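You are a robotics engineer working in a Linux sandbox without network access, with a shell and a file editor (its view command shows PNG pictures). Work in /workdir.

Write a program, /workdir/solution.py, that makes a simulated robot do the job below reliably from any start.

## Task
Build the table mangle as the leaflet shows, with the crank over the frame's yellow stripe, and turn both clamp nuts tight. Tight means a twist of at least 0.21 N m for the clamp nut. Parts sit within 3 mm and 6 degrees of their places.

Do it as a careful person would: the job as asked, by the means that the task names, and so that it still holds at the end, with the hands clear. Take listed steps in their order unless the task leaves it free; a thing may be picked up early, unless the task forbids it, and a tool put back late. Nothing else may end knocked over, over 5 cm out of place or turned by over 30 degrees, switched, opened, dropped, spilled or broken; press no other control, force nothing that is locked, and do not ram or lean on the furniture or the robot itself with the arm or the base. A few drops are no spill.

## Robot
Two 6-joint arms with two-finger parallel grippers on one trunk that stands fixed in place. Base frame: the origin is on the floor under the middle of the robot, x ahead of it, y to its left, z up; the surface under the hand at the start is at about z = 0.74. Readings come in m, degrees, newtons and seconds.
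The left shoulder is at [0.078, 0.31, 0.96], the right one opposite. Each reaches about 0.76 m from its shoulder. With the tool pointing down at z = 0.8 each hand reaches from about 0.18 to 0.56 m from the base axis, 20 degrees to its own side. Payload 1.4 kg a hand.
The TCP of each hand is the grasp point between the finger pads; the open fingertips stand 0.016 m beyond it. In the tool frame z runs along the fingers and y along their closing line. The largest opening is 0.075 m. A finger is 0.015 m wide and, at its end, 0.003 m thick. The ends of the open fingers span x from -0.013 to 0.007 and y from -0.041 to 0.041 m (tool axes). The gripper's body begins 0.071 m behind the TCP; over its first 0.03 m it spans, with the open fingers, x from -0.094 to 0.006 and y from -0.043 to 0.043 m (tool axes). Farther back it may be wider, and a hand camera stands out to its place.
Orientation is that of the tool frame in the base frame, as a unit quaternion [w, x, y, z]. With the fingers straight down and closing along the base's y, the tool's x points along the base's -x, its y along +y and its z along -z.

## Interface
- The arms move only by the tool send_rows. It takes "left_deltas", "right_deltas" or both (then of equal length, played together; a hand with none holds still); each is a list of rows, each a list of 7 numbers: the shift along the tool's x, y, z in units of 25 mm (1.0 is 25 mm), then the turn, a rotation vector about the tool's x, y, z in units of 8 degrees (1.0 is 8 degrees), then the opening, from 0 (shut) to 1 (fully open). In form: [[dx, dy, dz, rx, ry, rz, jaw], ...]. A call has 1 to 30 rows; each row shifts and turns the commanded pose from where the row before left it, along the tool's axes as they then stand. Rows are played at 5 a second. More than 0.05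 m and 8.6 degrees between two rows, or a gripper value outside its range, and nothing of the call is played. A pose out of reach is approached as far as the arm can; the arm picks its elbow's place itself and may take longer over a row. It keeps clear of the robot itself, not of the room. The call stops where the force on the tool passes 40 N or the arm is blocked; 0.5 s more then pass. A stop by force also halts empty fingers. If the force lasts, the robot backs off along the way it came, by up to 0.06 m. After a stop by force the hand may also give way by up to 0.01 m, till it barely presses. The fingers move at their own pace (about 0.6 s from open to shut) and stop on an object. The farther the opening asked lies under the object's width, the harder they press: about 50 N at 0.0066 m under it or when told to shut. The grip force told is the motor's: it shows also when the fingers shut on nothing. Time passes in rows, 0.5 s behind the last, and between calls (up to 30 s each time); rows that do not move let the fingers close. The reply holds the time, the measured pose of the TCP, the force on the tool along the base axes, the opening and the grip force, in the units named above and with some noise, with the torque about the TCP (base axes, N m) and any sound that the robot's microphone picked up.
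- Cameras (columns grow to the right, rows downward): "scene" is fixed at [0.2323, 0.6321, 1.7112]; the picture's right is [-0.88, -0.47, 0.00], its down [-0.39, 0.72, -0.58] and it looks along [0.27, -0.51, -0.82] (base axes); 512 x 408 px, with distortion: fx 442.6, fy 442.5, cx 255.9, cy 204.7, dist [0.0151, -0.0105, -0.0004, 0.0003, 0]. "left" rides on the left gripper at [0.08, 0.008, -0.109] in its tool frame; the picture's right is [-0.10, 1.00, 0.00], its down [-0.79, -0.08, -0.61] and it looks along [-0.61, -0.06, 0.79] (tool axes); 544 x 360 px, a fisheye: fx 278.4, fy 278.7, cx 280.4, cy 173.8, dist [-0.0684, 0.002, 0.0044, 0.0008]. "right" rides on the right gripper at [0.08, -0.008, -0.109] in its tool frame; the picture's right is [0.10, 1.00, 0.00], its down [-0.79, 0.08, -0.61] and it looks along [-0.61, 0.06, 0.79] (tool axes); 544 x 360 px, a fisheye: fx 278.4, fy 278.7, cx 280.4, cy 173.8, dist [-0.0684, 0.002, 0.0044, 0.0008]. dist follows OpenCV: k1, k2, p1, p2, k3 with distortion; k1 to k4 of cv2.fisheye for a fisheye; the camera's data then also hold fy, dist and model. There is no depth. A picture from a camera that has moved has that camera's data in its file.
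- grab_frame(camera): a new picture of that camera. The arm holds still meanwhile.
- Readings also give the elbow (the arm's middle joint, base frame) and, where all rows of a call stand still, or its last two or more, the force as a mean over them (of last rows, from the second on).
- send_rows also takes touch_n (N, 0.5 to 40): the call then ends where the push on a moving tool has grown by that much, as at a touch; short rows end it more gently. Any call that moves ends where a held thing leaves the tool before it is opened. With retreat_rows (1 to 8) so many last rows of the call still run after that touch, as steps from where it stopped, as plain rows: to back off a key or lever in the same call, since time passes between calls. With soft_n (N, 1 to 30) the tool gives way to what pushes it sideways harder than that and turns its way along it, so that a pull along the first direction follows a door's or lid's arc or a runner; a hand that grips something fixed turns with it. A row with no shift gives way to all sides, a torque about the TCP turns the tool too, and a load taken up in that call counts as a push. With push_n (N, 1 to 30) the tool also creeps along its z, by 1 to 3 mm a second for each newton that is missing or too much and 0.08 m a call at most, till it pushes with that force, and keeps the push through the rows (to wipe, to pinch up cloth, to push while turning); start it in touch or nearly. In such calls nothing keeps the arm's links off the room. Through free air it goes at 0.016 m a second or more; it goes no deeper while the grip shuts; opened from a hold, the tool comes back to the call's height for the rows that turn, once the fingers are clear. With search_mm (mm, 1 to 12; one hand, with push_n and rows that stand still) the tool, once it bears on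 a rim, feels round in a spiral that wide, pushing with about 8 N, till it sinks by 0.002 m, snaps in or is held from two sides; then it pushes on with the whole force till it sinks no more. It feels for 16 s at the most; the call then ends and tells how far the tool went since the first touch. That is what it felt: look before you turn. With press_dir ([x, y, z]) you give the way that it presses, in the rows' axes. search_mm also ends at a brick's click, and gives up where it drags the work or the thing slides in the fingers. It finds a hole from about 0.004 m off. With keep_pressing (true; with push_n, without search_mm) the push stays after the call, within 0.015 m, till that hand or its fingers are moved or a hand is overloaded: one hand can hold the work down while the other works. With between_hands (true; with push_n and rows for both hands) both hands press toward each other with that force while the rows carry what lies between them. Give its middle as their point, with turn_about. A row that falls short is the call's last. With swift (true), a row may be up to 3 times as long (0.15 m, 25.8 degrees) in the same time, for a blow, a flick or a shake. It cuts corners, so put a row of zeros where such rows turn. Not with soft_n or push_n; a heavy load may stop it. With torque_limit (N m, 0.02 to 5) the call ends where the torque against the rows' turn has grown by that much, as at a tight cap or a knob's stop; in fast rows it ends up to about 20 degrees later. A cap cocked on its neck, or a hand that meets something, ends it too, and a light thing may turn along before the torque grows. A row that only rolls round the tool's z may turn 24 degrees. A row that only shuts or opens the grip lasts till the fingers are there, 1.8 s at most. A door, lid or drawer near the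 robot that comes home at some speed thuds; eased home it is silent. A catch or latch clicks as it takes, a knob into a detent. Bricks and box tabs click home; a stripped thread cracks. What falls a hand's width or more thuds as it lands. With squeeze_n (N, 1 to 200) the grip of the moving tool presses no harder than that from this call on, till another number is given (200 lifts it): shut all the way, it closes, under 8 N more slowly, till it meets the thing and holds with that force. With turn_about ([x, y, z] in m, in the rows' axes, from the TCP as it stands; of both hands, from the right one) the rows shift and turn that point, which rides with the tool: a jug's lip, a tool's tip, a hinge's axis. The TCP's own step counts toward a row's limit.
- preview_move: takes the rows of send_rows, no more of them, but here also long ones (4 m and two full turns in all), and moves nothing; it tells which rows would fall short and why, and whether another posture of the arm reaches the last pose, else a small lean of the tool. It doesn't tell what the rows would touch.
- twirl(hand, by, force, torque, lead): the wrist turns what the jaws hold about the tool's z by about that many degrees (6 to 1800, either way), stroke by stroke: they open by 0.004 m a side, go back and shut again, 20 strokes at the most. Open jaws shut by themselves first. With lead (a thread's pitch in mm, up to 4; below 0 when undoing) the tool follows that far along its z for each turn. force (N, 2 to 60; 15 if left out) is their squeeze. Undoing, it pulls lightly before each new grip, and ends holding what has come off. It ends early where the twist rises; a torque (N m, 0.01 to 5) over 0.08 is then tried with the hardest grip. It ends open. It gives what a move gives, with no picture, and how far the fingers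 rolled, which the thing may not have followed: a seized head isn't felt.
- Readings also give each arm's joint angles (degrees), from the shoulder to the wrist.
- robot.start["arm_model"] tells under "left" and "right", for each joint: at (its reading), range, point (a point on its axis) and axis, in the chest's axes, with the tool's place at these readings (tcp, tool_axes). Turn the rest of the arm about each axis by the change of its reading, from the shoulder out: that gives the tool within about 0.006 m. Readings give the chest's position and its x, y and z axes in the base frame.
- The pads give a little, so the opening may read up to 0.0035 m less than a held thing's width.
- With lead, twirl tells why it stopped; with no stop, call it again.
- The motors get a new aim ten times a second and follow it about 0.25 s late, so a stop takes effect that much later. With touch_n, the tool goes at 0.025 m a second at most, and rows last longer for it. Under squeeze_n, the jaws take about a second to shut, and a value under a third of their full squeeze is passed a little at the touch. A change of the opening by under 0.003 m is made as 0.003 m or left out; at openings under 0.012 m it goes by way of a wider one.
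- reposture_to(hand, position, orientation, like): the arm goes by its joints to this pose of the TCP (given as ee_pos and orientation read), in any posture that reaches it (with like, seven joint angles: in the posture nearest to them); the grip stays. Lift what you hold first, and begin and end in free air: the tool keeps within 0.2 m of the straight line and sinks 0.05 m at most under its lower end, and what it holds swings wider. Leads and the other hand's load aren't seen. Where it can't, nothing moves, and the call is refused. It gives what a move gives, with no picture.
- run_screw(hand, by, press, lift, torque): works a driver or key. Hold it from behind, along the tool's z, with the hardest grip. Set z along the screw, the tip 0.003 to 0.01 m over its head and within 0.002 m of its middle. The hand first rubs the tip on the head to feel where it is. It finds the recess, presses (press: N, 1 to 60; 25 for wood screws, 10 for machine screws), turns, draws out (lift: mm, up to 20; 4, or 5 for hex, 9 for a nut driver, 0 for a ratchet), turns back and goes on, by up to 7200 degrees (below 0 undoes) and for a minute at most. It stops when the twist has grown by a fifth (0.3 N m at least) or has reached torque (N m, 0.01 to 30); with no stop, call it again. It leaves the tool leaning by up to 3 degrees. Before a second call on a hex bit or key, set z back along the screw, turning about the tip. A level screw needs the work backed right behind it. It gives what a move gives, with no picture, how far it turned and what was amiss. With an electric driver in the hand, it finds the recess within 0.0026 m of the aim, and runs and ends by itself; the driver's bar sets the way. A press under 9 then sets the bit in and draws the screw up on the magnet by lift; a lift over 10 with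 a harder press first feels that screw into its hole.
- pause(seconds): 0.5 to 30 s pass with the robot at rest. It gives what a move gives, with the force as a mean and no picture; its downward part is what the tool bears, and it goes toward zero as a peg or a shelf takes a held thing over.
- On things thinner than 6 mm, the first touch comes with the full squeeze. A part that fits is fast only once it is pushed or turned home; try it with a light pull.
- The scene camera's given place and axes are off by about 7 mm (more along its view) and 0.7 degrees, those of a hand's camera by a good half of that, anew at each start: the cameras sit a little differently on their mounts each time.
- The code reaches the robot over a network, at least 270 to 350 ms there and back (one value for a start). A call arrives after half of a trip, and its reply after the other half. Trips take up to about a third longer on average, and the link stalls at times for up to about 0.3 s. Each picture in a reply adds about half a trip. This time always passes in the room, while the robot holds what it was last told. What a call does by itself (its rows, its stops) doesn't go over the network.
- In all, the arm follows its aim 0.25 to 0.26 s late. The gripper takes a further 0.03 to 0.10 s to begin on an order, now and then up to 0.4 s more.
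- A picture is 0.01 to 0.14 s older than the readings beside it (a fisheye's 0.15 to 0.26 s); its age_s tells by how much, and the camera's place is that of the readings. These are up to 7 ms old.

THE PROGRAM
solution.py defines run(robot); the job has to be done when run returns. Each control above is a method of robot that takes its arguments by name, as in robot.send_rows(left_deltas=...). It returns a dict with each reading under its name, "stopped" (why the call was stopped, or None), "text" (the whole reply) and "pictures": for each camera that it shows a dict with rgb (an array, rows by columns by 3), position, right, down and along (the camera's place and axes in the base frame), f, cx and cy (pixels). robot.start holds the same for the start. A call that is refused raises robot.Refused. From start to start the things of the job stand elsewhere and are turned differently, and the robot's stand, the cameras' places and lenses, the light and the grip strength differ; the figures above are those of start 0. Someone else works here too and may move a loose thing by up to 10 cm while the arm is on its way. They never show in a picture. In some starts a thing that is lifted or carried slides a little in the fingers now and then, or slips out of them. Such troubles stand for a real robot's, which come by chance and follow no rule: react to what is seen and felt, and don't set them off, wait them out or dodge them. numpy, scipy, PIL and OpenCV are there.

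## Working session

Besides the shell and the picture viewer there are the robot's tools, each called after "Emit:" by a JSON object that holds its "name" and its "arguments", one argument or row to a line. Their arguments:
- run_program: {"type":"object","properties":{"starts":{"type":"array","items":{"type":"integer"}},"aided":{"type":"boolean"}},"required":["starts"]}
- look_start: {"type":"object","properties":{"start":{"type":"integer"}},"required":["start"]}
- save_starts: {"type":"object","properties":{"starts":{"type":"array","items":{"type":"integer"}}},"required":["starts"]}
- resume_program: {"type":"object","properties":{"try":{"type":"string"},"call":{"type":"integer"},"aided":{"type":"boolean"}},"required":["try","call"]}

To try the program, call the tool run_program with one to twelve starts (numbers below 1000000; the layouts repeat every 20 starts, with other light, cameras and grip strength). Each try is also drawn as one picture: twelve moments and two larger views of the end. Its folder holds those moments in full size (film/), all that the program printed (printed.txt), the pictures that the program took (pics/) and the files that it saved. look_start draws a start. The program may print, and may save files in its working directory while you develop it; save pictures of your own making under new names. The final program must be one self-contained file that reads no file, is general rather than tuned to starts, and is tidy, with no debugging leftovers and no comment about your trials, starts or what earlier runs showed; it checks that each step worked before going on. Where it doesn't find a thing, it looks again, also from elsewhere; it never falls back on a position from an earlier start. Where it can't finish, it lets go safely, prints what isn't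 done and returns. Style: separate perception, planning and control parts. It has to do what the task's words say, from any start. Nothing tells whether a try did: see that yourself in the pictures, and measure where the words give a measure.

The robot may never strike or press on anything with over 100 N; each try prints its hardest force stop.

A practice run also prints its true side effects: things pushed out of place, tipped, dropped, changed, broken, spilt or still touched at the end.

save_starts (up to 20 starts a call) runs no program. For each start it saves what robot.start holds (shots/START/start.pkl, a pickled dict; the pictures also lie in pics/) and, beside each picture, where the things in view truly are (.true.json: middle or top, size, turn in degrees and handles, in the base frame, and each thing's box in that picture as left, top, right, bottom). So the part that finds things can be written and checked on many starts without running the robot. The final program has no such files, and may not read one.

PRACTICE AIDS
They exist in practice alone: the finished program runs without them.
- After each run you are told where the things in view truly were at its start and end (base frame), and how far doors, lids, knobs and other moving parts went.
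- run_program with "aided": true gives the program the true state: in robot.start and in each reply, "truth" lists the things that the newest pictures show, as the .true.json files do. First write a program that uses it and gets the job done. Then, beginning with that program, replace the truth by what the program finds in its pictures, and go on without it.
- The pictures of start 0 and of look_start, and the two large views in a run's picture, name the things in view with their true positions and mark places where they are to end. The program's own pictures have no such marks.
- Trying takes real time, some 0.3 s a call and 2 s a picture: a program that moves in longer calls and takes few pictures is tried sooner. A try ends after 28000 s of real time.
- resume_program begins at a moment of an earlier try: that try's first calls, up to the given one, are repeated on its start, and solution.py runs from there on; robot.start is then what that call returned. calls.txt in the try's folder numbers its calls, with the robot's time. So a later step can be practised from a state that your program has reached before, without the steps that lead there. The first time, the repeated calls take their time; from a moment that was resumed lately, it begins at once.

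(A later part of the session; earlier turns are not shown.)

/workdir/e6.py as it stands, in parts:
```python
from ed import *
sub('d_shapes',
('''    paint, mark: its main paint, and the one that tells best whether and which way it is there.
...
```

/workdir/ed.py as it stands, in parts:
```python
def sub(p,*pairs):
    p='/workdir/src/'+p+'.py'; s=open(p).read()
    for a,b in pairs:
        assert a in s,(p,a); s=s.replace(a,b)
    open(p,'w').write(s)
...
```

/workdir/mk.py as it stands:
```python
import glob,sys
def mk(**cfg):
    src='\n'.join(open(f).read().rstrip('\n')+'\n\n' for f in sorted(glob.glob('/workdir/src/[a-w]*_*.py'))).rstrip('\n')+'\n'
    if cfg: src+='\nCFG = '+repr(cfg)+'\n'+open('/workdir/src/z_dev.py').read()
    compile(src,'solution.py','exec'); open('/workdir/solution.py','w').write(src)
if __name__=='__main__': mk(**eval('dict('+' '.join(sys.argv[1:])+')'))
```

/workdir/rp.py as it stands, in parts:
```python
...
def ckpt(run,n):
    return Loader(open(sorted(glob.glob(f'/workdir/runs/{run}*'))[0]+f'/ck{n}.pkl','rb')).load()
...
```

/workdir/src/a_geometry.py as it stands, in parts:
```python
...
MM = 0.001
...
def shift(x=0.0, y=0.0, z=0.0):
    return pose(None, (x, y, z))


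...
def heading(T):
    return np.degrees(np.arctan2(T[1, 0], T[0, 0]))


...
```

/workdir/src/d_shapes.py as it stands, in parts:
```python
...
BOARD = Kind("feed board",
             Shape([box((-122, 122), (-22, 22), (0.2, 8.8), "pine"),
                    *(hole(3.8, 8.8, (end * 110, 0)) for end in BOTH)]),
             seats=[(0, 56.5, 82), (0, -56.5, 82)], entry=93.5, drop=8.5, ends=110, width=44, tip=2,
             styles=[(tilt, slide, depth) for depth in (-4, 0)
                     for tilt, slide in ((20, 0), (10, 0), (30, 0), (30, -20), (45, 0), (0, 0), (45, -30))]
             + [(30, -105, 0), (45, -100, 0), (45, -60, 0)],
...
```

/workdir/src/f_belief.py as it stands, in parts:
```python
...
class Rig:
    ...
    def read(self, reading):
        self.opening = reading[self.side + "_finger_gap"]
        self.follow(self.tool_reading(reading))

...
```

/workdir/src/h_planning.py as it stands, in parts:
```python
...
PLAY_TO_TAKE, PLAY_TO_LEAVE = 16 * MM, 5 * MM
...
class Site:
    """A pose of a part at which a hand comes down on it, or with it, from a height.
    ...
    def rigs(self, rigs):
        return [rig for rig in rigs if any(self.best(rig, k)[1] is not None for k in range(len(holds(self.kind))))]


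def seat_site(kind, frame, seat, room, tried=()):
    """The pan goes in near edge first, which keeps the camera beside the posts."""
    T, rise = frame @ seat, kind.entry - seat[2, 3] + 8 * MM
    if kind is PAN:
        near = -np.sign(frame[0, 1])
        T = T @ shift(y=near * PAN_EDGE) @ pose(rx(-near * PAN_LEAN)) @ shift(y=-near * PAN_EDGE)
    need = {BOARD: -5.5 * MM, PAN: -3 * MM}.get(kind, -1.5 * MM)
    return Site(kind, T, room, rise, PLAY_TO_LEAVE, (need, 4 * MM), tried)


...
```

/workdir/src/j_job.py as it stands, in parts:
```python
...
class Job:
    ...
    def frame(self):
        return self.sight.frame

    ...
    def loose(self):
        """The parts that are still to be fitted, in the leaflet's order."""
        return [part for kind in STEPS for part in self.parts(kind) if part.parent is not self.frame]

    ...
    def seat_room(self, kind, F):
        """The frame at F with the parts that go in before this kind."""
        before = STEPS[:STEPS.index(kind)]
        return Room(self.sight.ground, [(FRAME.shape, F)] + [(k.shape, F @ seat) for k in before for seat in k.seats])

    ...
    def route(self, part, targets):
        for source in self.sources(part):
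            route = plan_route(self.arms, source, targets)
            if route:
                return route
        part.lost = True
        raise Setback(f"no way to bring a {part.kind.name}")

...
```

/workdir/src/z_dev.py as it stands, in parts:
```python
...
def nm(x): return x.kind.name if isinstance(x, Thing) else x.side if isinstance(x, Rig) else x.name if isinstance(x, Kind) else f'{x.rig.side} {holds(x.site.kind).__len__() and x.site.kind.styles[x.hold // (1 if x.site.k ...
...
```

```bash
cd /workdir && sed -n 350,670p src/j_job.py
```

```text
            raise Setback("the drip pan doesn't go in")
        H = shift(*middle * along) @ H
        self.drive.move(arm, arm.line(shift(z=2.5 * MM) @ H, 0.003), settle=True)
        H = shift(*-7 * MM * inward) @ H
        if not any((self.lean_on(arm, H, -force * inward) - (H @ pan.T)[:3, 3]) @ inward < 0.5 * MM
                   for force in (4, 6, 8)):
            raise Setback("the drip pan doesn't come up to its rim")
        self.drive.relax(arm)
        arm.held = None
        self.drive.set_jaws({arm: FULL_OPENING})
        pan.put(self.frame, pan.seat, lying(PAN, pan.seat, 1.5, 1))
        self.rise(arm, 0.04)

    def insert(self, arm, transfer):
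        """Lowers the part into its seat. If a long one catches, the other hand comes to watch."""
        part, kind = arm.held, arm.held.kind
        above, watcher = shift(z=transfer.site.rise) @ transfer.leave, None
        off_posts = shift(*0.08 * part.seat[1, 3] * self.frame.pose()[:3, 1] * (kind is BOARD)) @ above
        self.travel(arm, off_posts if self.path_to(arm, off_posts) else above, settle=True)
        for attempt in range(4):
            if attempt and not kind.small and self.turn_to(self.other(arm), part, skip=attempt - 1):
                watcher = self.other(arm)
            if self.feel_in(arm, self.bring_over(arm, transfer, watcher)):
                self.check_held(arm, watcher)
                sideways, height = self.offset_from_seat(part)
                if sideways < 3.5 * MM and height < kind.drop:
                    return self.let_go(arm, self.frame, transfer.site.rise + 0.015)
            self.frame.loosen(lying(FRAME, self.frame.T, 0.5, 0.2))
            self.drive.move(arm, dithered(arm.line(above, 0.004)), settle=True)
        raise Setback(f"a {kind.name} doesn't go in")

    def confirm(self, arm, part):
        """Sees that a part which was let go sits in its seat. Otherwise it counts as loose again."""
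        wider = in_own_axes(part.kind, np.eye(3), spread(4, 4))
        tolerance, against = seat_tolerance(part.kind), 0
        for skip in (None, 0, 5):
            if skip is None or self.turn_to(arm, part, skip):
                picture = self.sight.look(arm)
                with part.belief.on_trial():
                    score, offset = self.sight.spot(picture, part, wider) or 0, max(self.offset_from_seat(part))
                if offset < tolerance and score > 0.9 * against:
                    return self.sight.spot(picture, part, wider)
                against = max(against, score * (offset > tolerance + 0.5 * MM))
        part.lost, part.fell_from = not self.sight.spot(picture, part, wider), part.pose()
        part.hand_over(None, wider / 16)
        raise Setback(f"a {part.kind.name} doesn't sit in its place")

    # ---- the nuts ---------------------------------------------------------------------

    def round_nut(self, arm, nut, tilt, yaws, push=0.0):
        """Orders that take the tool through these yaws on a nut, which keeps to its stud."""
        centre = apply(self.frame.pose(), [*nut.seat[:2, 3], max(nut.T[2, 3], NUT_HOME) + 4.5 * MM])
        return [arm.order_for(arm.aim(hold_at(centre, tilt, yaw)), -push * UP) for yaw in yaws]

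    def grip_nut(self, arm, nut, tilt, yaws, squeeze):
        """Swings the open fingers through the yaws and shuts them on the nut."""
        orders = self.round_nut(arm, nut, tilt, yaws)
        self.drive.bear(arm, orders + fading(orders[-1], 4, 2.0))
        self.drive.set_jaws({arm: 0.0}, squeeze_n=squeeze)
        if abs(arm.opening - NUT.width) > 3 * MM:
            raise Setback("the fingers didn't close on a clamp nut")

    def leave_nut(self, arm):
        self.drive.relax(arm)
        self.drive.set_jaws({arm: NUT.width + PLAY_TO_TAKE})

    def wrench(self, arm, nut, tilt, yaws, idle):
        """Turns the gripped nut on by small steps. Returns the last yaw and the twist beyond the idle one."""
        yaw, twists = yaws[0], [0.0, 0.0]
        while yaw > yaws[-1] and min(twists[-2:]) < TIGHT:
            step = 15 if max(twists[-2:]) < 0.08 else np.clip((TIGHT - twists[-1]) / 0.03, 2, 8)
            yaw = max(yaw - step, yaws[-1])
            self.drive.bear(arm, self.round_nut(arm, nut, tilt, [yaw] * 2, push=1))
            twists.append(self.drive.twist(arm) - idle)
        return yaw, min(twists[-2:])

    def tighten(self, nut):
        """Runs a nut down its stud with a light grip, and pulls it tight with a hard one."""
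        centre = apply(self.frame.pose(), [*nut.seat[:2, 3], NUT_HOME + 4.5 * MM])
        arm, tilt, yaws = max(((arm, tilt, stroke(arm, centre, tilt, self.room(nut)))
                               for tilt in (20, 30, 12) for arm in self.arms), key=lambda way: min(len(way[2]), 22))
        if len(yaws) < 8:
            raise Setback("no room to turn a clamp nut")
        self.withdraw(self.other(arm))
        arm.jaw = NUT.width + PLAY_TO_TAKE
        self.travel(arm, hold_at(centre + 0.03 * UP, tilt, yaws[0]), settle=True)
        self.see_nut(arm, nut)
        self.drive.move(arm, arm.line(hold_at(centre + (nut.T[2, 3] - NUT_HOME) * UP, tilt, yaws[0]), 0.006))
        yaw, idle, twist = yaws[0], [0.04], 0.0
        for count in range(1, 12 * 48 // len(yaws)):
            running, nut.stiff = nut.T[2, 3] > NUT_HOME + 1.3 * MM and not nut.stiff, True
            self.grip_nut(arm, nut, tilt, [back for back in yaws[::-1] if back >= yaw], 18 if running else 200)
            if running:
                self.drive.bear(arm, self.round_nut(arm, nut, tilt, yaws[:1] + yaws + yaws[-1:], push=2.5))
                yaw, idle = yaws[-1], idle + [self.drive.twist(arm)]
                nut.stiff = idle[-1] > 0.15
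            else:
                yaw, twist = self.wrench(arm, nut, tilt, yaws, np.clip(np.median(idle), 0.02, 0.1))
                nut.stiff = False
            self.leave_nut(arm)
            nut.T = shift(z=-NUT_PITCH * (yaws[0] - yaw) / 360) @ nut.T
            if twist >= TIGHT:
                break
            if count % 5 == 0:
                self.see_nut(arm, nut)
        self.rise(arm, 0.03)
        self.see_nut(arm, nut)
        if twist < TIGHT or nut.T[2, 3] > NUT_HOME + 3 * MM:
            raise Setback("a clamp nut doesn't run down and get tight")
        nut.twist = twist

    def see_nut(self, arm, nut):
        nut.loosen(in_own_axes(NUT, np.eye(3), spread(np.array([0.3, 0.3, 1.0]), 0.3)))
        self.sight.spot(self.sight.look(arm), nut)

    # ---- the frame --------------------------------------------------------------------

    def pull(self, pull):
        """Slides the frame by its wings."""
        arms = list(pull.grips)
        for arm in self.arms:
            self.withdraw(arm)
        for arm, G in pull.grips.items():
            arm.jaw = WING_PLAY
            self.travel(arm, shift(z=HOVER) @ self.frame.pose() @ G, settle=True)
            self.sight.look(arm)
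            self.mind_frame(misses=1 if gap(self.frame.pose(), pull.poses[0])[0] < 0.015 else 0)
            self.drive.move(arm, arm.line(self.frame.pose() @ G, 0.005), settle=True)
        self.drive.set_jaws({arm: 0.0 for arm in arms}, squeeze_n=200)
        if all(abs(arm.opening - 0.0135) < 4 * MM for arm in arms):
            self.haul(pull)
        self.drive.set_jaws({arm: WING_PLAY for arm in arms})
        for arm in arms:
            self.rise(arm, HOVER)
        for arm in arms:
            self.sight.look(arm)
        self.check_frame()

    def haul(self, pull):
        """Pulls back and upward, so that the force passes near the soft joints of the wrists."""
        grips = {arm: inv(self.frame.pose()) @ arm.hand.pose() for arm in pull.grips}
        poses = [T for a, b in zip(pull.poses, pull.poses[1:]) for T in (blend(a, b, 0.5), b)]
        orders = {}
        for arm, G in grips.items():
            ahead = unit(np.gradient([(F @ G)[:3, 3] for F in poses], axis=0))
            qs = [arm.order_for(arm.aim(F @ G), HAUL_FORCE * (way + 0.7 * UP)) for F, way in zip(poses, ahead)]
            orders[arm] = list(np.linspace(arm.order, qs[0], 8)[1:]) + qs + [qs[-1]] * 3
        self.drive.play(orders)
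        self.drive.relax(*grips)
        guesses = [arm.hand.pose() @ inv(G) for arm, G in grips.items()]
        T = blend(guesses[0], guesses[-1], 0.5)
        T = pose(rz(heading(T)), (*T[:2, 3], self.frame.T[2, 3]))
        self.frame.put(None, T, lying(FRAME, T, 6, 3))

    def carry(self, part, transfer):
        stood = part.kind is part.kind.proper
        self.take(part, transfer)
        self.set_down(transfer.rig, transfer)
        part.tried.pop()
        if part.lost or (stood and part.kind is not part.kind.proper):
            raise Setback(f"a {part.kind.name} doesn't stand where it was set down")

    def clear_the_way(self, pulls, parts):
        """Puts small parts where the frame won't pass and from where they can go straight in.

        Returns a part that is in the way and can't be moved, if there is one."""
        F = pulls[-1].poses[-1] if pulls else self.frame.pose()
        swept = [(FRAME.shape, T) for pull in pulls for T in pull.poses] + [(CRANK_ROOM, F)]
        spare = Ground.distances(~Ground.footprint(swept))
        self.share_out_seats(F)
        for part in sorted(parts, key=lambda part: part.pose()[0, 3]):
            kind, built = part.kind, self.seat_room(part.kind, F)
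            later = self.room(part).plus(built.obstacles + [(CRANK_ROOM, F)])
            seat = seat_site(kind, F, part.seat, built)
            straight = direct(self.arms, Site(kind, part.pose(), later), seat)
            in_the_way = Ground.lookup(spare, part.pose()[:2, 3]) < kind.shape.radius + 0.01
            if in_the_way or not straight or straight.cost > 8:
                source = Site(kind, part.pose(), self.room(part), tried=part.tried)
                route = plan_route(self.arms, source, [seat], later, swept)
                if in_the_way and not route:
                    return part
                for transfer in route[:-1] if route else ():
                    self.carry(part, transfer)
        return None

    def place_frame(self):
        movable = self.parts(BLOCK, SPRING, NUT)
        for _ in range(8):
            pulls = plan_pulls(self.arms, self.frame.pose(), self.room(self.frame, *movable))
            stuck = self.clear_the_way(pulls, movable)
            if stuck:
                movable.remove(stuck)
            elif pulls:
                self.pull(pulls[0])
            else:
                return

    # ---- the steps --------------------------------------------------------------------

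    def sources(self, part):
        """Sites for taking a part, with less and less room for the hand."""
        ways = [((), (3, 1.5)), ((), (0, 1.5)), (self.parts(*SUPPORTS), (-3, 0))]
        for without, needs in ways[2:] if separation(*part.body, *self.frame.body, 0.01) < 4 * MM else ways:
            yield Site(part.kind, part.pose(), self.room(part, *without), needs=np.array(needs) * MM, tried=part.tried)

    def route(self, part, targets):
        for source in self.sources(part):
            route = plan_route(self.arms, source, targets)
            if route:
                return route
        part.lost = True
        raise Setback(f"no way to bring a {part.kind.name}")

    def set_upright(self, part):
        """Takes a fallen part with the tool leaning one way, and leaves it with the tool leaning the other."""
        lie, room, arms = part.kind, self.room(part), [self.nearer_arm(part.pose())]
        sites = (Site(lie, tipped_up(lie, T), room, play=PLAY_TO_LEAVE, needs=(1.5 * MM, 1.5 * MM))
                 for T in ranked(free_spots(lie, room), arms, self.arms, part.pose()[:3, 3])[:400])
        targets = list(itertools.islice((site for site in sites if site.rigs(self.arms)), 12))
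        self.carry(part, self.route(part, targets)[0])

    def fit_part(self, part):
        kind = part.kind
        if max(self.offset_from_seat(part)) < seat_tolerance(kind):
            part.hand_over(self.frame, np.zeros((6, 6)))
            return self.confirm(self.nearer_arm(part.pose()), part)
        for _ in range(4):
            F = self.frame.pose()
            seat = seat_site(kind, F, part.seat, self.seat_room(kind, F), part.tried)
            route = self.route(part, [seat])
            if len(route) == 1:
                arm = route[0].rig
                self.take(part, route[0])
                (self.lay_in if kind is PAN else self.insert)(arm, route[0])
                return self.confirm(arm, part)
            self.carry(part, route[0])
        raise Setback(f"no way to bring a {kind.name}")

    def empty_hands(self):
        for arm in self.arms:
            if arm.held and not arm.holds():
                part, arm.held = arm.held, None
                part.lost, part.fell_from = True, part.pose()
                part.put(None, part.fell_from, spread(50, 30))
            if arm.held:
                self.put_aside(arm)
            elif arm.jaw == 0:
                self.drive.relax(arm)
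                self.drive.set_jaws({arm: arm.opening + PLAY_TO_TAKE})

    def next_step(self):
        """Does what comes next on the leaflet. Returns False once nothing is left."""
        self.empty_hands()
        if self.sight.missing():
            self.survey()
            if self.sight.missing():
                raise Setback("not found: " + ", ".join(thing.kind.name for thing in self.sight.missing()))
        if self.sight.frame_misses:
            self.check_frame()
        for part in self.loose():
            for _ in range(5):
                if part.kind is not part.kind.proper:
                    self.set_upright(part)
            if part.kind is not part.kind.proper:
                raise Setback(f"a {part.kind.name} can't be set upright")
        if not self.frame_placed:
            self.place_frame()
            self.frame_placed = True
        loose, slack = self.loose(), self.slack_nuts()
        if loose:
            self.fit_part(loose[0])
        elif slack:
            self.tighten(slack[0])
        return bool(loose or slack)

    def build(self):
        """Returns what went wrong if the job has to be given up, else None."""
        in_a_row = 0
        while True:
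            try:
                if not self.next_step():
                    return None
                in_a_row = 0
            except Setback as setback:
                in_a_row += 1
                if in_a_row == PATIENCE:
                    return setback
                print(f"Trying again, since {setback}.")

    def stand_clear(self):
        """Leaves what the hands hold, if need be on what is right below, and takes them away."""
        with contextlib.suppress(Setback):
            self.empty_hands()
        for arm in self.arms:
            with contextlib.suppress(Setback):
                if arm.held:
                    H = arm.hand.pose()
                    height = apply(arm.held.pose(), arm.held.kind.shape.corners)[:, 2].min() - TABLE
                    self.drive.play({arm: [arm.order_for(q) for q in arm.line(shift(z=-height) @ H, 0.005)]}, touch_n=8)
                    self.let_go(arm, None, HOVER)
        for arm in self.arms:
            with contextlib.suppress(Setback):
                self.withdraw(arm)

    def left_undone(self):
        return ([f"a {part.kind.name} isn't fitted" for part in self.loose()] +
                ["a clamp nut isn't tight" for _ in self.slack_nuts()])


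def run(robot):
    job = Job(robot)
    trouble = job.build()
    job.stand_clear()
    if trouble:
        print(f"Given up, since {trouble}. Not done: {'; '.join(job.left_undone())}.")
    else:
        twists = " and ".join(f"{nut.twist:.2f}" for nut in job.parts(NUT))
        print(f"The mangle is built, and the clamp nuts are tight at {twists} N m.")
```

```bash
cd /workdir && sed -n 95,225p src/h_planning.py; cat rp.py; sed -n 1,289p src/z_dev.py | head -300
```

```text
        if steps:
            _, step, spare = max(steps, key=lambda way: way[0])
            qs.append(step)
            spares.append(spare)
            if spare > FREE + MM:
                return qs, spares
    return None, None


def way_out(rig, q, clearance):
    """Joint angles that lead from q into free air, and the least clearance on the way."""
    at_first = clearance(q, FREE + 2 * MM, -1)
    if at_first > FREE + MM:
        return [q], FREE
    for search in (straight_out, winding_out):
        qs, spares = search(rig, q, clearance, min(at_first - MM, 4 * MM))
        if qs:
            return qs, min(spares)
    return None, None


def way_across(rig, start, goal, clearance):
    """Joint angles that join two poses in free air, by way of raised poses where need be."""
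    def length(a, b):
        return np.linalg.norm((a - b) * [8, 8, 8, 4, 4, 3]) * MM

    def passable(a, b):
        shares = np.linspace(0, 1, int(length(a, b) / 0.015) + 3)[1:-1]
        return all(clearance(a + share * (b - a), FREE, FREE - 2 * MM) >= FREE - 2 * MM
                   for share in shares[np.argsort(np.arange(len(shares)) % 5, kind="stable")])

    random, nodes, known = np.random.default_rng(0), [start, goal], {}
    for batch in (0, 16, 30, 60, 100):
        for _ in range(batch):
            share = np.clip(random.uniform(-0.3, 1.3), 0, 1)
            stray = random.normal(size=6) * [5, 0, 0, 0, 4, 8] * batch / 30
            T = forward(rig.side, start + share * (goal - start) + stray)
            inward = unit((arm_base(rig.side) - T[:3, 3]) * [1, 1, 0])
            lean = rot(np.cross(UP, inward) * random.uniform(0, 0.4) * random.integers(2))
            place = T[:3, 3] + inward * random.uniform(-0.02, 0.12) + UP * random.uniform(0, 1.08 - min(T[2, 3], 1.04))
            q = inverse(rig.side, pose(lean @ T[:3, :3], place))
            if joint_room(q) > 4 and clearance(q, 1.3 * FREE, 1.2 * FREE) >= 1.2 * FREE:
                nodes.append(q)
        cost = np.array([[length(a, b) ** 1.1 + 0.03 if known.get((i, j), True) else 0
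                          for j, b in enumerate(nodes)] for i, a in enumerate(nodes)])
        for _ in range(6 * len(nodes)):
            before = dijkstra(cost, indices=0, return_predecessors=True)[1]
            if before[1] < 0:
                break
            way = [1]
            while way[0] != 0:
                way.insert(0, before[way[0]])
            for i, j in zip(way, way[1:]):
                if (i, j) not in known:
                    known[i, j] = known[j, i] = passable(nodes[i], nodes[j])
                if not known[i, j]:
                    cost[i, j] = cost[j, i] = 0
                    break
            else:
                return [nodes[i] for i in way]
    return None


def plan_path(rig, room, goal, opening, load=None):
    """A way from where the arm is to the goal, or None."""
    def clearance(q, most, need):
        return room.round_arm(rig, q, opening, most, need, load)

    (out, _), (into, spare) = way_out(rig, rig.joints.q, clearance), way_out(rig, goal, clearance)
    across = out and into and way_across(rig, out[-1], into[-1], clearance)
    return across and Path(out[1:], across, into[-2::-1], spare)


def camera_at(rig, eye, yaw, tilt):
    """The tool's pose with its camera at a place, tilted more if the wrist would be near its end; or None."""
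    for more in range(0, 14, 2):
        R = tool_axes(yaw, tilt + more)
        H = pose(R, eye - R @ rig.mount[:3, 3])
        if joint_room(rig.joints_for(H)) > 6:
            return H
    return None


def vantages(rig, shape, T, room):
    """Poses of the tool from which its camera sees much of a shape, the best first."""
    middle, points = apply(T, shape.middle), apply(T, shape.probes[::len(shape.probes) // 150 + 1])
    x, y, _ = middle - arm_base(rig.side)
    views = []
    for turn, tilt, distance in itertools.product((0, 35, -35, 70, -70), (-15, 5, 25, 45), (0.2, 0.27, 0.35, 0.45)):
        R = tool_axes(math.degrees(math.atan2(y, x)) + turn, tilt)
        eye = middle - distance * R @ ry(-18) @ UP
        H = pose(R, eye - R @ rig.mount[:3, 3])
        q = rig.joints_for(H)
        if joint_room(q) > 8 and room.round_arm(rig, q, rig.opening, 0.04, 0.04) >= 0.04:
            nearness = cast([(other, shift(*-eye) @ place) for other, place in room.obstacles], unit(points - eye))[0]
            seen = np.mean(nearness * (np.linalg.norm(points - eye, axis=1) - 2 * MM) < 1)
            views.append((seen - abs(distance - 1.8 * shape.radius) - abs(turn) / 2000 - abs(tilt - 5) / 500, H))
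    return [H for _, H in sorted(views, key=lambda view: -view[0])]


def stroke(rig, centre, tilt, room):
    """The longest clockwise turn of the tool round a nut, as a list of yaws."""
    def possible(yaw):
        qs = [rig.joints_for(hold_at(centre + rise * UP, tilt, yaw)) for rise in (0.01, 0, 0.03)]
        return (min(map(joint_room, qs)) > 7
                and room.round_arm(rig, qs[0], NUT.width + PLAY_TO_TAKE, 0.01, 0.008) >= 0.008)

    runs = itertools.groupby(np.arange(225, -225, -7.5), possible)
    return max((list(run) for reached, run in runs if reached), key=len, default=[])


# ======================================================================================
# Planning: which hand takes a part how, and where it is set down on the way
# ======================================================================================

PLAY_TO_TAKE, PLAY_TO_LEAVE = 16 * MM, 5 * MM
HOVER = 45 * MM
PAN_EDGE, PAN_LEAN = 24.3 * MM, 27
Transfer = collections.namedtuple("Transfer", "cost rig hold take leave site")


def upright(kind, T):
    """The pose of a thing with a roller's turn about its axis left out."""
    if kind.spin != 0:
        return T
    across = unit(np.cross(UP, T[:3, 0]))
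    return pose(np.c_[T[:3, 0], across, np.cross(T[:3, 0], across)], T[:3, 3])


@functools.cache
def variants(kind):
from lg import *
import os
CFG=dict(log=0); _cwd=os.getcwd(); os.chdir('/tmp'); exec(open('/workdir/src/z_dev.py').read()); os.chdir(_cwd)
class End(Exception): pass
class Fake:
    class Refused(Exception): pass
    def __init__(s,L,i): s.L,s.i,s.start=L,i,L[i][2]
    def __getattr__(s,name):
        def call(**kw):
            s.i+=1
            if s.i>=len(s.L) or s.L[s.i][0]!=name or s.i>s.stop: raise End
            return s.L[s.i][2]
        return call
def ckpt(run,n):
    return Loader(open(sorted(glob.glob(f'/workdir/runs/{run}*'))[0]+f'/ck{n}.pkl','rb')).load()
def replay(run,n,do,stop=10**9,first=0,L=None):
    """first: call number at which the run's log begins"""
    global TAP
    L=L or load(run); fake=Fake(L,n-first); fake.stop=stop-first
    TAP=Tap(fake); TAP.n=n; job=ckpt(run,n)
    try: do(job)
    except End: pass
    return job

# ====== DEV HOOKS ======
import pickle, time, traceback, os, sys
np.set_printoptions(precision=1, suppress=True, linewidth=200)
KINDS = {k.name: k for k in (*STEPS, FRAME, ROLLER_REST, RACK)}; KINDS['mangle frame'] = FRAME; KINDS['mangle top bar'] = BAR
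G = globals()

def from_truth(t):
    k = KINDS.get(t['name']); c = np.array(t['centre'], float); R = rz(t['yaw'])
    if k is None: return None, None
    if k in (RACK, ROLLER_REST): return k, pose(R @ rz(90), [*c[:2], .74])
    if k is CRANK_ROLLER: R = R @ rx(-t['tilt']); return k, pose(R, c - R @ [.0325, 0, -.0196])
    if k is PRESSURE_ROLLER: return k, pose(R, c)
    if k is BLOCK: R = R @ rz(90)
    return k, pose(R, c - [0, 0, (k.shape.high[2]) / 2])

class Tap:
    def __init__(s, robot):
        s.robot, s.start, s.Refused, s.n = robot, robot.start, robot.Refused, 0
        s.out = open('log.pkl', 'wb') if CFG.get('log', 1) else None
        s.truth = robot.start.get('truth'); s.time = robot.start.get('time', 0); s.dump(('start', {}, robot.start))
    def dump(s, x):
        if s.out: pickle.dump(x, s.out); s.out.flush()
    def __getattr__(s, name):
        def call(**kw):
            rep = getattr(s.robot, name)(**kw); s.n += 1
            s.dump((name, kw, rep if name == 'grab_frame' else {k: v for k, v in rep.items() if k != 'pictures'}))
            s.time = rep.get('time', s.time)
            if rep.get('truth'): s.truth = rep['truth']
            if rep.get('stopped'): say('STOPPED' if 'torque_limit' not in kw else 'stopped', rep['stopped'])
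            if name != 'grab_frame':
                extra = [l for l in rep['text'].split('\n') if not l.startswith(('left_', 'right_', 'time', 'chest', 'truth')) and 'joints allow' not in l and l.strip()]
                if extra: say('TEXT', ' | '.join(extra)[:300])
            return rep
        return call

TAP = None
DEVLOG = open('dev.txt', 'w')
def say(*a):
    print(f'[{TAP.n} {TAP.time:.0f}s]', *a, flush=True, file=DEVLOG)
    if a[0] in ('SETBACK', 'STOPPED', 'end, cpu', 'NOTE'): print(f'[{TAP.n} {TAP.time:.0f}s]', *[str(x)[:90] for x in a], flush=True)

Thing.twist = 0.0; Thing.stiff = False; Job.taken = []; Room.taken = []; Thing.fell_from = None; Thing.not_at = []
class Saver(pickle.Pickler):
    def persistent_id(s, o):
        if isinstance(o, Tap): return 'TAP'
        if isinstance(o, Kind): return 'K' + o.name + ('' if o is o.proper else '#%d' % o.proper.lies.index(o))
        if isinstance(o, type) and G.get(o.__name__) is o and o.__module__ == Job.__module__: return 'C' + o.__name__
class Loader(pickle.Unpickler):
    def persistent_load(s, k): return TAP if k == 'TAP' else KINDS[k[1:].split('#')[0]].lies[int((k + '#0').split('#')[1])] if k[0] == 'K' else G[k[1:]]

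def checkpoint(job, why):
    job.drive.reply = {k: v for k, v in job.drive.reply.items() if k != 'pictures'}
    if CFG.get('log', 1):
        with open(f'ck{TAP.n}.pkl', 'wb') as f: Saver(f).dump(job)
    say('=====', why)

def hook(cls, name):
    def deco(fn):
        orig = getattr(cls, name)
        setattr(cls, name, lambda *a, **k: fn(orig, *a, **k))
    return deco

def nm(x): return x.kind.name if isinstance(x, Thing) else x.side if isinstance(x, Rig) else x.name if isinstance(x, Kind) else f'{x.rig.side} {holds(x.site.kind).__len__() and x.site.kind.styles[x.hold // (1 if x.site.kind.reversible else 2)]} cost {x.cost:.1f}' if isinstance(x, Transfer) else ''
def mm(x): return np.asarray(x) * ([1e3] * 3 + [57.3] * 3)[:len(x)]

def overlay(pic, shape, T, others, path):
    p = pic.project(apply(T, shape.corners)); lo = np.clip(p.min(0) - 25, 0, pic.size - 40).astype(int); hi = np.clip(p.max(0) + 25, lo + 40, pic.size).astype(int)
    s = float(np.clip(640 / (hi - lo).max(), 1, 5))
    im = (255 * (pic.rgb[lo[1]:hi[1], lo[0]:hi[0]] / 255) ** .8).astype('u1'); im = cv2.resize(im, None, fx=s, fy=s, interpolation=cv2.INTER_CUBIC)
    o = Outline(pic, shape, T, others, every=3)
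    for q, c in zip(o.pixels - lo, o.crease): cv2.circle(im, tuple(np.round(((q + .5) * s - .5) * 16).astype(int).tolist()), 13, (0, 255, 255) if c else (255, 0, 255), -1, cv2.LINE_AA, 4)
    cv2.imwrite(path, im[..., ::-1], [cv2.IMWRITE_JPEG_QUALITY, 92])

LASTFIT = []
@hook(Fit, '__init__')
def _(orig, self, *a, **k):
    orig(self, *a, **k); LASTFIT.append(self)

QUIET = [False]
@hook(Sight, 'spot')
def _(orig, self, picture, thing, *a, **k):
    LASTFIT.clear(); ok = orig(self, picture, thing, *a, **k)
    if QUIET[0] or (thing is self.frame and (LASTFIT[0].count < 50 or ok and len(LASTFIT) == 1 and LASTFIT[0].surprise < 3 and not CFG.get('verbose'))): return ok
    txt = ' / '.join(f'sc {f.score:.2f} n {f.count:.0f} su {f.surprise:.1f}' + (f' mo {mm(f.motion)}' if f.surprise > 3 or f is not LASTFIT[0] and f.score > LASTFIT[0].score + .05 else '') for f in LASTFIT)
    err = ''
    if TAP.truth and thing.kind is not CRANK_ROLLER:
        c = apply(thing.pose(), thing.kind.shape.middle); d = [c - t['centre'] for t in TAP.truth if KINDS.get(t['name']) is thing.kind.proper]
        e = [apply(self.frame.pose(), [0, 0, .096]) - t['centre'] for t in TAP.truth if KINDS.get(t['name']) is FRAME]
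        if thing is self.frame: d = e
        if d: err = f'err {mm(min(d, key=np.linalg.norm))}' + (f' fr {mm(e[0])}' if e else '')
    say('  spot', picture.rig.side[0], thing.kind.name, bool(ok), txt, err)
    if CFG.get('log', 1): overlay(picture, thing.kind.shape, thing.seen_from(picture.rig.camera)[0], self.others(picture, thing), f'o{TAP.n:03d}_{thing.kind.name.split()[-1]}.jpg')
    return ok

@hook(Sight, 'lies_in')
def _(orig, self, views, part):
    q = QUIET[0]; QUIET[0] = True; r = orig(self, views, part); QUIET[0] = q; L = part.kind.proper.lies
    say('  lies', part.kind.name, 'believed', L.index(part.kind), [round(float(max(x.rating for x in r if x.kind is l)), 2) for l in L]); return r

@hook(Sight, 'inspect')
def _(orig, self, picture, part, wider):
    k, T = part.kind, part.pose(); r = orig(self, picture, part, wider)
    if part.kind is not k or k.small and gap(T, part.pose())[1] > 25: say('NOTE', 'lie changed', k.name, k.proper.lies.index(k), k.proper.lies.index(part.kind), round(gap(T, part.pose())[1]))
    return r

def traced(name, ck=False):
    @hook(Job, name)
    def _(orig, self, *a, **k):
        what = ' '.join([name, *filter(None, map(nm, a))])
        checkpoint(self, what) if ck else say(what)
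        return orig(self, *a, **k)
for name in ('place_frame', 'fit_part', 'pull', 'carry', 'tighten', 'set_upright'):
    if hasattr(Job, name): traced(name, True)
for name in ('survey', 'close_ups', 'check_frame', 'put_aside', 'take', 'set_down', 'insert', 'lay_in', 'look_around', 'let_go', 'haul', 'turn_to'): traced(name)

@hook(Job, 'offset_from_seat')
def _(orig, self, part):
    r = orig(self, part); T = inv(self.frame.pose()) @ part.pose()
    say('  offset', mm(r), 'ends', *mm(apply(T, ends_of(part.kind)) - apply(seated(part.kind, T, part.seat), ends_of(part.kind)))[:2] if 0 else (apply(T, ends_of(part.kind)) - apply(seated(part.kind, T, part.seat), ends_of(part.kind))) * 1e3)
    return r

RUBS=[]
@hook(Job, 'rub')
def _(orig, self, arm, top, radii, settle=False):
    orig(self, arm, top, radii, settle); p = apply(arm.held.T, ends_of(arm.held.kind))
    m = (apply(arm.hand.pose(), p) - apply(top, p)) * 1e3
    say('  home' if settle else '  rub', *(m[:1] if arm.held.kind.small else m))

@hook(Job, 'rest_on')
def _(orig, self, arm, top):
    orig(self, arm, top); p = apply(arm.held.T, ends_of(arm.held.kind)); m = (apply(arm.hand.pose(), p) - apply(top, p)) * 1e3
    say('  rest', *(m[:1] if arm.held.kind.small else m))

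def true_in_frame(kind):
    f = [t for t in TAP.truth or [] if KINDS.get(t['name']) is FRAME]
    return f and [(mm(apply(inv(from_truth(f[0])[1]), t['centre'])), round(wrap(t['yaw'] - f[0]['yaw'], 180)), t['tilt']) for t in TAP.truth if KINDS.get(t['name']) is kind and np.linalg.norm(np.subtract(t['centre'], f[0]['centre'])) < .17]

@hook(Job, 'lower')
def _(orig, self, arm, H):
    orig(self, arm, H); say('  lower', mm(arm.hand.pose()[:3, 3] - H[:3, 3]))

@hook(Job, 'lean_on')
def _(orig, self, arm, H, force):
    r = orig(self, arm, H, force); say('  lean', mm(apply(inv(self.frame.pose()), apply(arm.held.pose(), [0, 0, .01]))), true_in_frame(PAN)); return r

@hook(Job, 'fit_part')
def _(orig, self, part):
    orig(self, part); say('DONE', part.kind.name, *(true_in_frame(part.kind) or []))

@hook(Job, 'slide_down')
def _(orig, self, arm, H):
    r = orig(self, arm, H); p = apply(arm.held.T, ends_of(arm.held.kind))
    if not r: say('  slide_down', r, *(apply(arm.hand.pose(), p) - apply(H, p)) * 1e3)
    return r

@hook(Drive, 'twist')
def _(orig, self, arm):
    r = orig(self, arm); say('  twist', r, 'yaw %.1f' % heading(arm.hand.pose() @ pose(DOWN)), 'gap %.1f' % (arm.opening * 1e3)); return r

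@hook(Job, 'see_nut')
def _(orig, self, arm, nut):
    orig(self, arm, nut); say('  nut', nut.T[:3, 3] * 1e3, [(t['centre'][2], t['yaw']) for t in TAP.truth or [] if t['name'] == 'clamp nut'])

@hook(Drive, 'set_jaws')
def _(orig, self, openings, **k):
    orig(self, openings, **k)
    if abs(next(iter(openings.values())) - NUT.width - PLAY_TO_TAKE) > 1e-6: say('  jaws', *[f'{a.side} {a.opening * 1e3:.1f} F {self.reply[a.side + "_grip_force"]}' for a in openings])

@hook(Drive, 'align')
def _(orig, self, arm, H, points, *a, **k):
    n = TAP.n; r = orig(self, arm, H, points, *a, **k)
    if TAP.n > n: say('  align', TAP.n - n, 'calls, miss', *(apply(arm.hand.pose(), points) - apply(H, points)) * 1e3)
    return r

@hook(Setback, '__init__')
def _(orig, self, *a): orig(self, *a); say('SETBACK', *a)

def truth_list():
    seen = {}
    for t in TRUTHS: seen[t['name'], tuple(np.round(t['centre'], 2))] = t
    L = []
    for t in seen.values():
        k, T = from_truth(t)
        if k and not any(k is k2 and gap(T, T2)[0] < .015 for k2, T2, _ in L): L.append((k, T, t))
    return L

def stock_error(th, L):
    c = [(T, t) for k, T, t in L if k is th.kind.proper]
    if th.lost or not c: return 'LOST' if th.lost else '?'
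    T, t = min(c, key=lambda c: gap(c[0], th.pose())[0]); P = th.pose()
    d = apply(P, th.kind.shape.middle) - t['centre'] if th.kind is not CRANK_ROLLER else P[:3, 3] - T[:3, 3]
    a = 0 if th.kind.spin == 2 else wrap(heading(P) - heading(T), 180 if th.kind.reversible else 360)
    return f'{np.linalg.norm(d[:2]) * 1e3:.0f},{d[2] * 1e3:.0f}' + (f',{a:.0f}°' if abs(a) > 2.5 else '') + (f' roll {gap(T, P)[1]:.0f}' if th.kind is CRANK_ROLLER and gap(T, P)[1] > 8 else '') + (' BAD' if np.linalg.norm(d) > .007 or abs(a) > 8 else '')

TRIALS = []; LIES = []
@hook(Sight, 'candidates')
def _(orig, self, thing, *a):
    r = orig(self, thing, *a); TRIALS[:] = [(t.rating, t.T) for t in r]; LIES[:] = [t.kind.proper.lies.index(t.kind) for t in r]; return r

@hook(Sight, 'find')
def _(orig, self, thing, views):
    TRIALS.clear(); ret = orig(self, thing, views)
    rivals = [r for r, T in TRIALS if thing.lost or gap(T, thing.T)[0] > .01 or not thing.kind.reversible and gap(T, thing.T)[1] > 60]
    thing.note = f'{0 if thing.lost else TRIALS[0][0]:.2f}/' + ','.join(f'{r:.2f}' for r in sorted(rivals)[::-1][:len(thing.kind.seats) or 1])
    if CFG.get('list') == thing.kind.name: print([(round(r, 2), *np.round(T[:3, 3] * 1e3).tolist(), round(heading(T)), l) for (r, T), l in zip(TRIALS, LIES)][:12])
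    thing.note += '?' * len(ret) + (' lie%d' % thing.kind.proper.lies.index(thing.kind) if thing.kind is not thing.kind.proper else ''); return ret

@hook(Sight, 'take_stock')
def _(orig, self, pictures):
    QUIET[0] = True; lost = [t for t in self.things if t.lost]; ret = orig(self, pictures); QUIET[0] = False
    L = truth_list()
    self.report = [f'{t.kind.name.split()[0][:5]} {getattr(t, "note", "")} {stock_error(t, L)}' for t in lost]
    say('stock', ' | '.join(self.report))
    if any('BAD' in r or 'LOST' in r for r in self.report): say('NOTE', *[r for r in self.report if 'BAD' in r or 'LOST' in r])
    return ret

@hook(Job, 'overview')
def _(orig, self):
    TRUTHS.clear(); return orig(self)

Sight.parts_of = lambda s, k: [t for t in s.things if t.kind is k]
TRUTHS = []
@hook(Sight, 'look')
def _(orig, self, *a, **k):
    p = orig(self, *a, **k)
    if k.get('fingers'): TRUTHS.extend(TAP.truth or [])
    return p

FINAL_RUN = run
def run(robot):
    global TAP
    TAP = Tap(robot); TRUTHS.extend(TAP.truth or [])
    try:
        if CFG.get('ck'):
            job = Loader(open(CFG['ck'], 'rb')).load(); TAP.n = int(CFG['ck'].split('ck')[-1][:-4]); job.drive.reply = robot.start
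        else:
            job = Job(TAP)
        G['job'] = job; exec(CFG['do'], G)
        job.stand_clear()
        say('NOTE', 'fitted', sum(t.parent is job.frame for t in job.sight.things), 'tight', sum(t.twist >= TIGHT for t in job.sight.things))
    except Exception:
        print("\n".join(f"{f.name}:{f.lineno} {f.line[:90]}" for f in traceback.extract_tb(sys.exc_info()[2])[2:] if f.name not in ("_", "<lambda>"))[-700:], repr(sys.exc_info()[1])[:300])
    say('end, cpu', round(time.process_time()))

def quiet(job):
    try: return job.next_step()
    except Setback: return True

def after_slip(job, name, side, near, n):
    TAP.n = n
    for arm in job.arms: arm.read(TAP.start); arm.order = arm.joints.q.copy()
    arm = job.arms[side == 'right']; part = min(job.parts(KINDS[name]), key=lambda p: np.linalg.norm(p.pose()[:2, 3] - near))
    part.put(arm.hand, shift(z=.005) @ pose(DOWN), spread(2, 2)); arm.held = part; arm.jaw = 0.0
    say('NOTE', 'slipped', part.pose()[:3, 3] * 1e3)

def until(job, done, most=30):
    for _ in range(most):
        if done() or not quiet(job): break

def tumble(job, name, k=0, angle=-75, height=.012):
    part = [p for p in job.parts(KINDS[name]) if p.parent is not job.frame][k]; kind = part.kind; room = job.room(part)
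    def tipped(T):
        T = T @ pose(ry(angle), kind.shape.middle) @ shift(*-kind.shape.middle)
        return shift(z=height + TABLE - apply(T, kind.shape.corners)[:, 2].min()) @ T
    class Fixed(Site):
        def search(s, rig, hold):
            H = s.T @ hold; c = strain(rig, [shift(z=s.rise) @ H, H])
            return (c + s.tightness(rig, H), H) if c < math.inf else (c, None)
    src = Site(kind, part.pose(), room); best = None
    for T in ranked(free_spots(kind, room), src.rigs(job.arms), job.arms, part.pose()[:3, 3])[:60]:
        for yaw in range(0, 360, 45):
            tr = direct(job.arms, src, Fixed(kind, tipped(T @ pose(rz(yaw))), room, play=PLAY_TO_LEAVE, needs=(1.5 * MM, 1.5 * MM)))
            if tr and (not best or tr.cost < best.cost): best = tr
        if best and best.cost < 6: break
    job.take(part, best); arm = best.rig; job.travel(arm, best.leave); job.let_go(arm, None, HOVER)
    part.lost, part.fell_from = True, part.pose(); part.put(None, part.fell_from, spread(50, 30)); part.tried.clear()
    job.sight.look(arm); say('NOTE', 'tumbled', [(t['centre'], t['tilt']) for t in TAP.truth if t['name'] == name])

def recover(job, most=6):
    keep = Job.fit_part; Job.fit_part = lambda self, part: None
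    until(job, lambda: all(t.kind is t.kind.proper and not t.lost for t in job.loose()), most); Job.fit_part = keep
    for t in job.loose():
        if t.kind.small: say('end', t.kind.name, t.kind is t.kind.proper, t.lost, t.pose()[:3, 3] * 1e3)

def forget(job, n, *names):
    TAP.n = n
    for arm in job.arms: arm.read(TAP.start); arm.order = arm.joints.q.copy(); arm.jaw = arm.opening; arm.held = None
    for part in job.parts(*(KINDS[name] for name in names)): part.lost = True; part.tried.clear()
```

```bash
cd /workdir && cat ed.py && python - <<'E'
from ed import *
sub('d_shapes',("""for tilt, slide in ((20, 0), (10, 0), (30, 0), (30, -20), (45, 0), (0, 0), (45, -30))]""",
"""for tilt, slide in ((20, 0), (10, 0), (30, 0), (30, -20), (36, -30), (45, 0), (0, 0), (42, -30))]"""))
sub('h_planning',("def seat_site(kind, frame, seat, room, tried=()):","def seat_site(rigs, kind, frame, seat, room, tried=()):"),
('''    """The pan goes in near edge first, which keeps the camera beside the posts."""''',
'''    """The site at a seat. The hand may graze the frame, and more so where no arm gets there otherwise.

    The pan goes in near edge first, which keeps the camera beside the posts."""'''),
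("""    return Site(kind, T, room, rise, PLAY_TO_LEAVE, (need, 4 * MM), tried)
""","""    site = Site(kind, T, room, rise, PLAY_TO_LEAVE, (need, 4 * MM), tried)
    return site if site.rigs(rigs) else Site(kind, T, room, rise, PLAY_TO_LEAVE, (need - 3.5 * MM, 2 * MM), tried)
"""))
sub('j_job',("seat_site(kind, F, part.seat, built)","seat_site(self.arms, kind, F, part.seat, built)"),
("seat_site(kind, F, part.seat, self.seat_room(kind, F), part.tried)","seat_site(self.arms, kind, F, part.seat, self.seat_room(kind, F), part.tried)"))
E
python mk.py && cat > u3.py <<'E'
exec(open('rp.py').read())
job=ckpt('048_start78',391)
part=job.loose()[0]; F0=job.frame.T.copy()
print(F0[:3,3],heading(F0),part.kind.name,part.seat[:3,3])
for dx in np.arange(0,.061,.01):
    F=shift(dx)@F0; job.frame.T=F
    s=seat_site(job.arms,BOARD,F,part.seat,job.seat_room(BOARD,F))
    try: r=job.route(part,[s]); print(f'{F[0,3]:.3f}',s.needs,[nm(t) for t in r])
    except Setback as e: print(dx,e)
E
python u3.py; grep -n "=====\|DONE" runs/048_start78*/dev.txt | sed -n 1,60p
```

```text
def sub(p,*pairs):
    p='/workdir/src/'+p+'.py'; s=open(p).read()
    for a,b in pairs:
        assert a in s,(p,a); s=s.replace(a,b)
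    open(p,'w').write(s)
def between(p,a,b,new):
    p='/workdir/src/'+p+'.py'; s=open(p).read(); i=s.index(a); j=s.index(b,i) if b else len(s)
    open(p,'w').write(s[:i]+new+s[j:])
[ 0.5 -0.   0.7] -91.57695592846333 feed board [0.  0.1 0.1]
0.478 (-0.0055, 0.004) ['right (36, -30, 0) cost 8.5']
0.488 (-0.0055, 0.004) ['right (36, -30, 0) cost 9.6']
0.498 (-0.009, 0.002) ['right (42, -30, -4) cost 7.9']
0.508 (-0.009, 0.002) ['right (42, -30, -4) cost 11.8']
0.518 (-0.009, 0.002) ['right (45, -100, 0) cost 21.5']
3:[25 47s] ===== place_frame
4:[25 47s] ===== carry clamp nut right (0, 0, 0) cost 2.0
19:[38 110s] ===== carry clamp nut left (15, 0, 0) cost 0.5
35:[53 150s] ===== carry bearing block left (15, 0, 0) cost 0.4
46:[66 182s] ===== carry rubber spring left (45, 0, 0) cost 1.7
57:[80 219s] ===== carry bearing block left (30, 0, 0) cost 1.7
69:[95 260s] ===== pull
76:[116 320s] ===== fit_part drip pan
78:[116 320s] ===== carry drip pan left (30, 0, 0) cost 2.3
91:[143 379s] ===== fit_part drip pan
93:[143 379s] ===== carry drip pan left (45, 0, 0) cost 2.7
121:[180 491s] DONE drip pan (array([ 0., -1., 22.]), 0, 0)
122:[180 491s] ===== fit_part crank roller
124:[180 491s] ===== carry crank roller left (20, 0, 0) cost 3.5
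155:[218 601s] DONE crank roller (array([ 32.6, -16.9,  70. ]), 0, 59)
156:[218 601s] ===== fit_part pressure roller
179:[254 680s] ===== fit_part pressure roller
206:[277 756s] DONE pressure roller (array([ -1.,  -0., 120.]), 0, 0)
207:[277 756s] ===== fit_part bearing block
228:[300 820s] DONE bearing block (array([-111. ,   -1.9,  145. ]), 0, 0)
229:[300 820s] ===== fit_part bearing block
252:[324 889s] DONE bearing block (array([110. ,   0.8, 145. ]), 0, 0) (array([-111. ,   -1.9,  145. ]), 0, 0)
253:[324 889s] ===== fit_part rubber spring
277:[345 947s] DONE rubber spring (array([-111. ,   -1.9,  158. ]), -22, 0)
278:[345 947s] ===== fit_part rubber spring
305:[367 1009s] DONE rubber spring (array([-111. ,   -0.9,  158. ]), -22, 0) (array([110. ,   0.8, 158. ]), -5, 0)
306:[367 1009s] ===== fit_part feed board
328:[391 1075s] DONE feed board (array([ -0., -57.,  86.]), 0, 0)
329:[391 1075s] ===== fit_part feed board
352:[414 1141s] DONE feed board (array([-1., 56., 86.]), 0, 0) (array([ -0., -57.,  86.]), 0, 0)
353:[414 1141s] ===== fit_part top bar
375:[438 1207s] DONE top bar (array([  1.,   0., 182.]), 0, 0)
376:[438 1207s] ===== fit_part clamp nut
407:[462 1274s] DONE clamp nut (array([110.3,  22.9, 189. ]), 85, 0)
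408:[462 1274s] ===== fit_part clamp nut
436:[486 1342s] DONE clamp nut (array([-110.3,  -22.9,  189. ]), -62, 0) (array([110.3,  22.9, 189. ]), 85, 0)
437:[486 1342s] ===== tighten clamp nut
484:[580 1646s] ===== tighten clamp nut
493:[592 1670s] ===== tighten clamp nut
532:[673 1938s] ===== tighten clamp nutTraceback (most recent call last):
  File "/workdir/u3.py", line 8, in <module>
    try: r=job.route(part,[s]); print(f'{F[0,3]:.3f}',s.needs,[nm(t) for t in r])
           ~~~~~~~~~^^^^^^^^^^
  File "/workdir/src/j_job.py", line 561, in route
    raise Setback(f"no way to bring a {part.kind.name}")
          ~~~~~~~^^^^^^^^^^^^^^^^^^^^^^^^^^^^^^^^^^^^^^^
  File "<string>", line 61, in <lambda>
  File "<string>", line 177, in _
  File "<string>", line 40, in say
AttributeError: 'NoneType' object has no attribute 'n'
```

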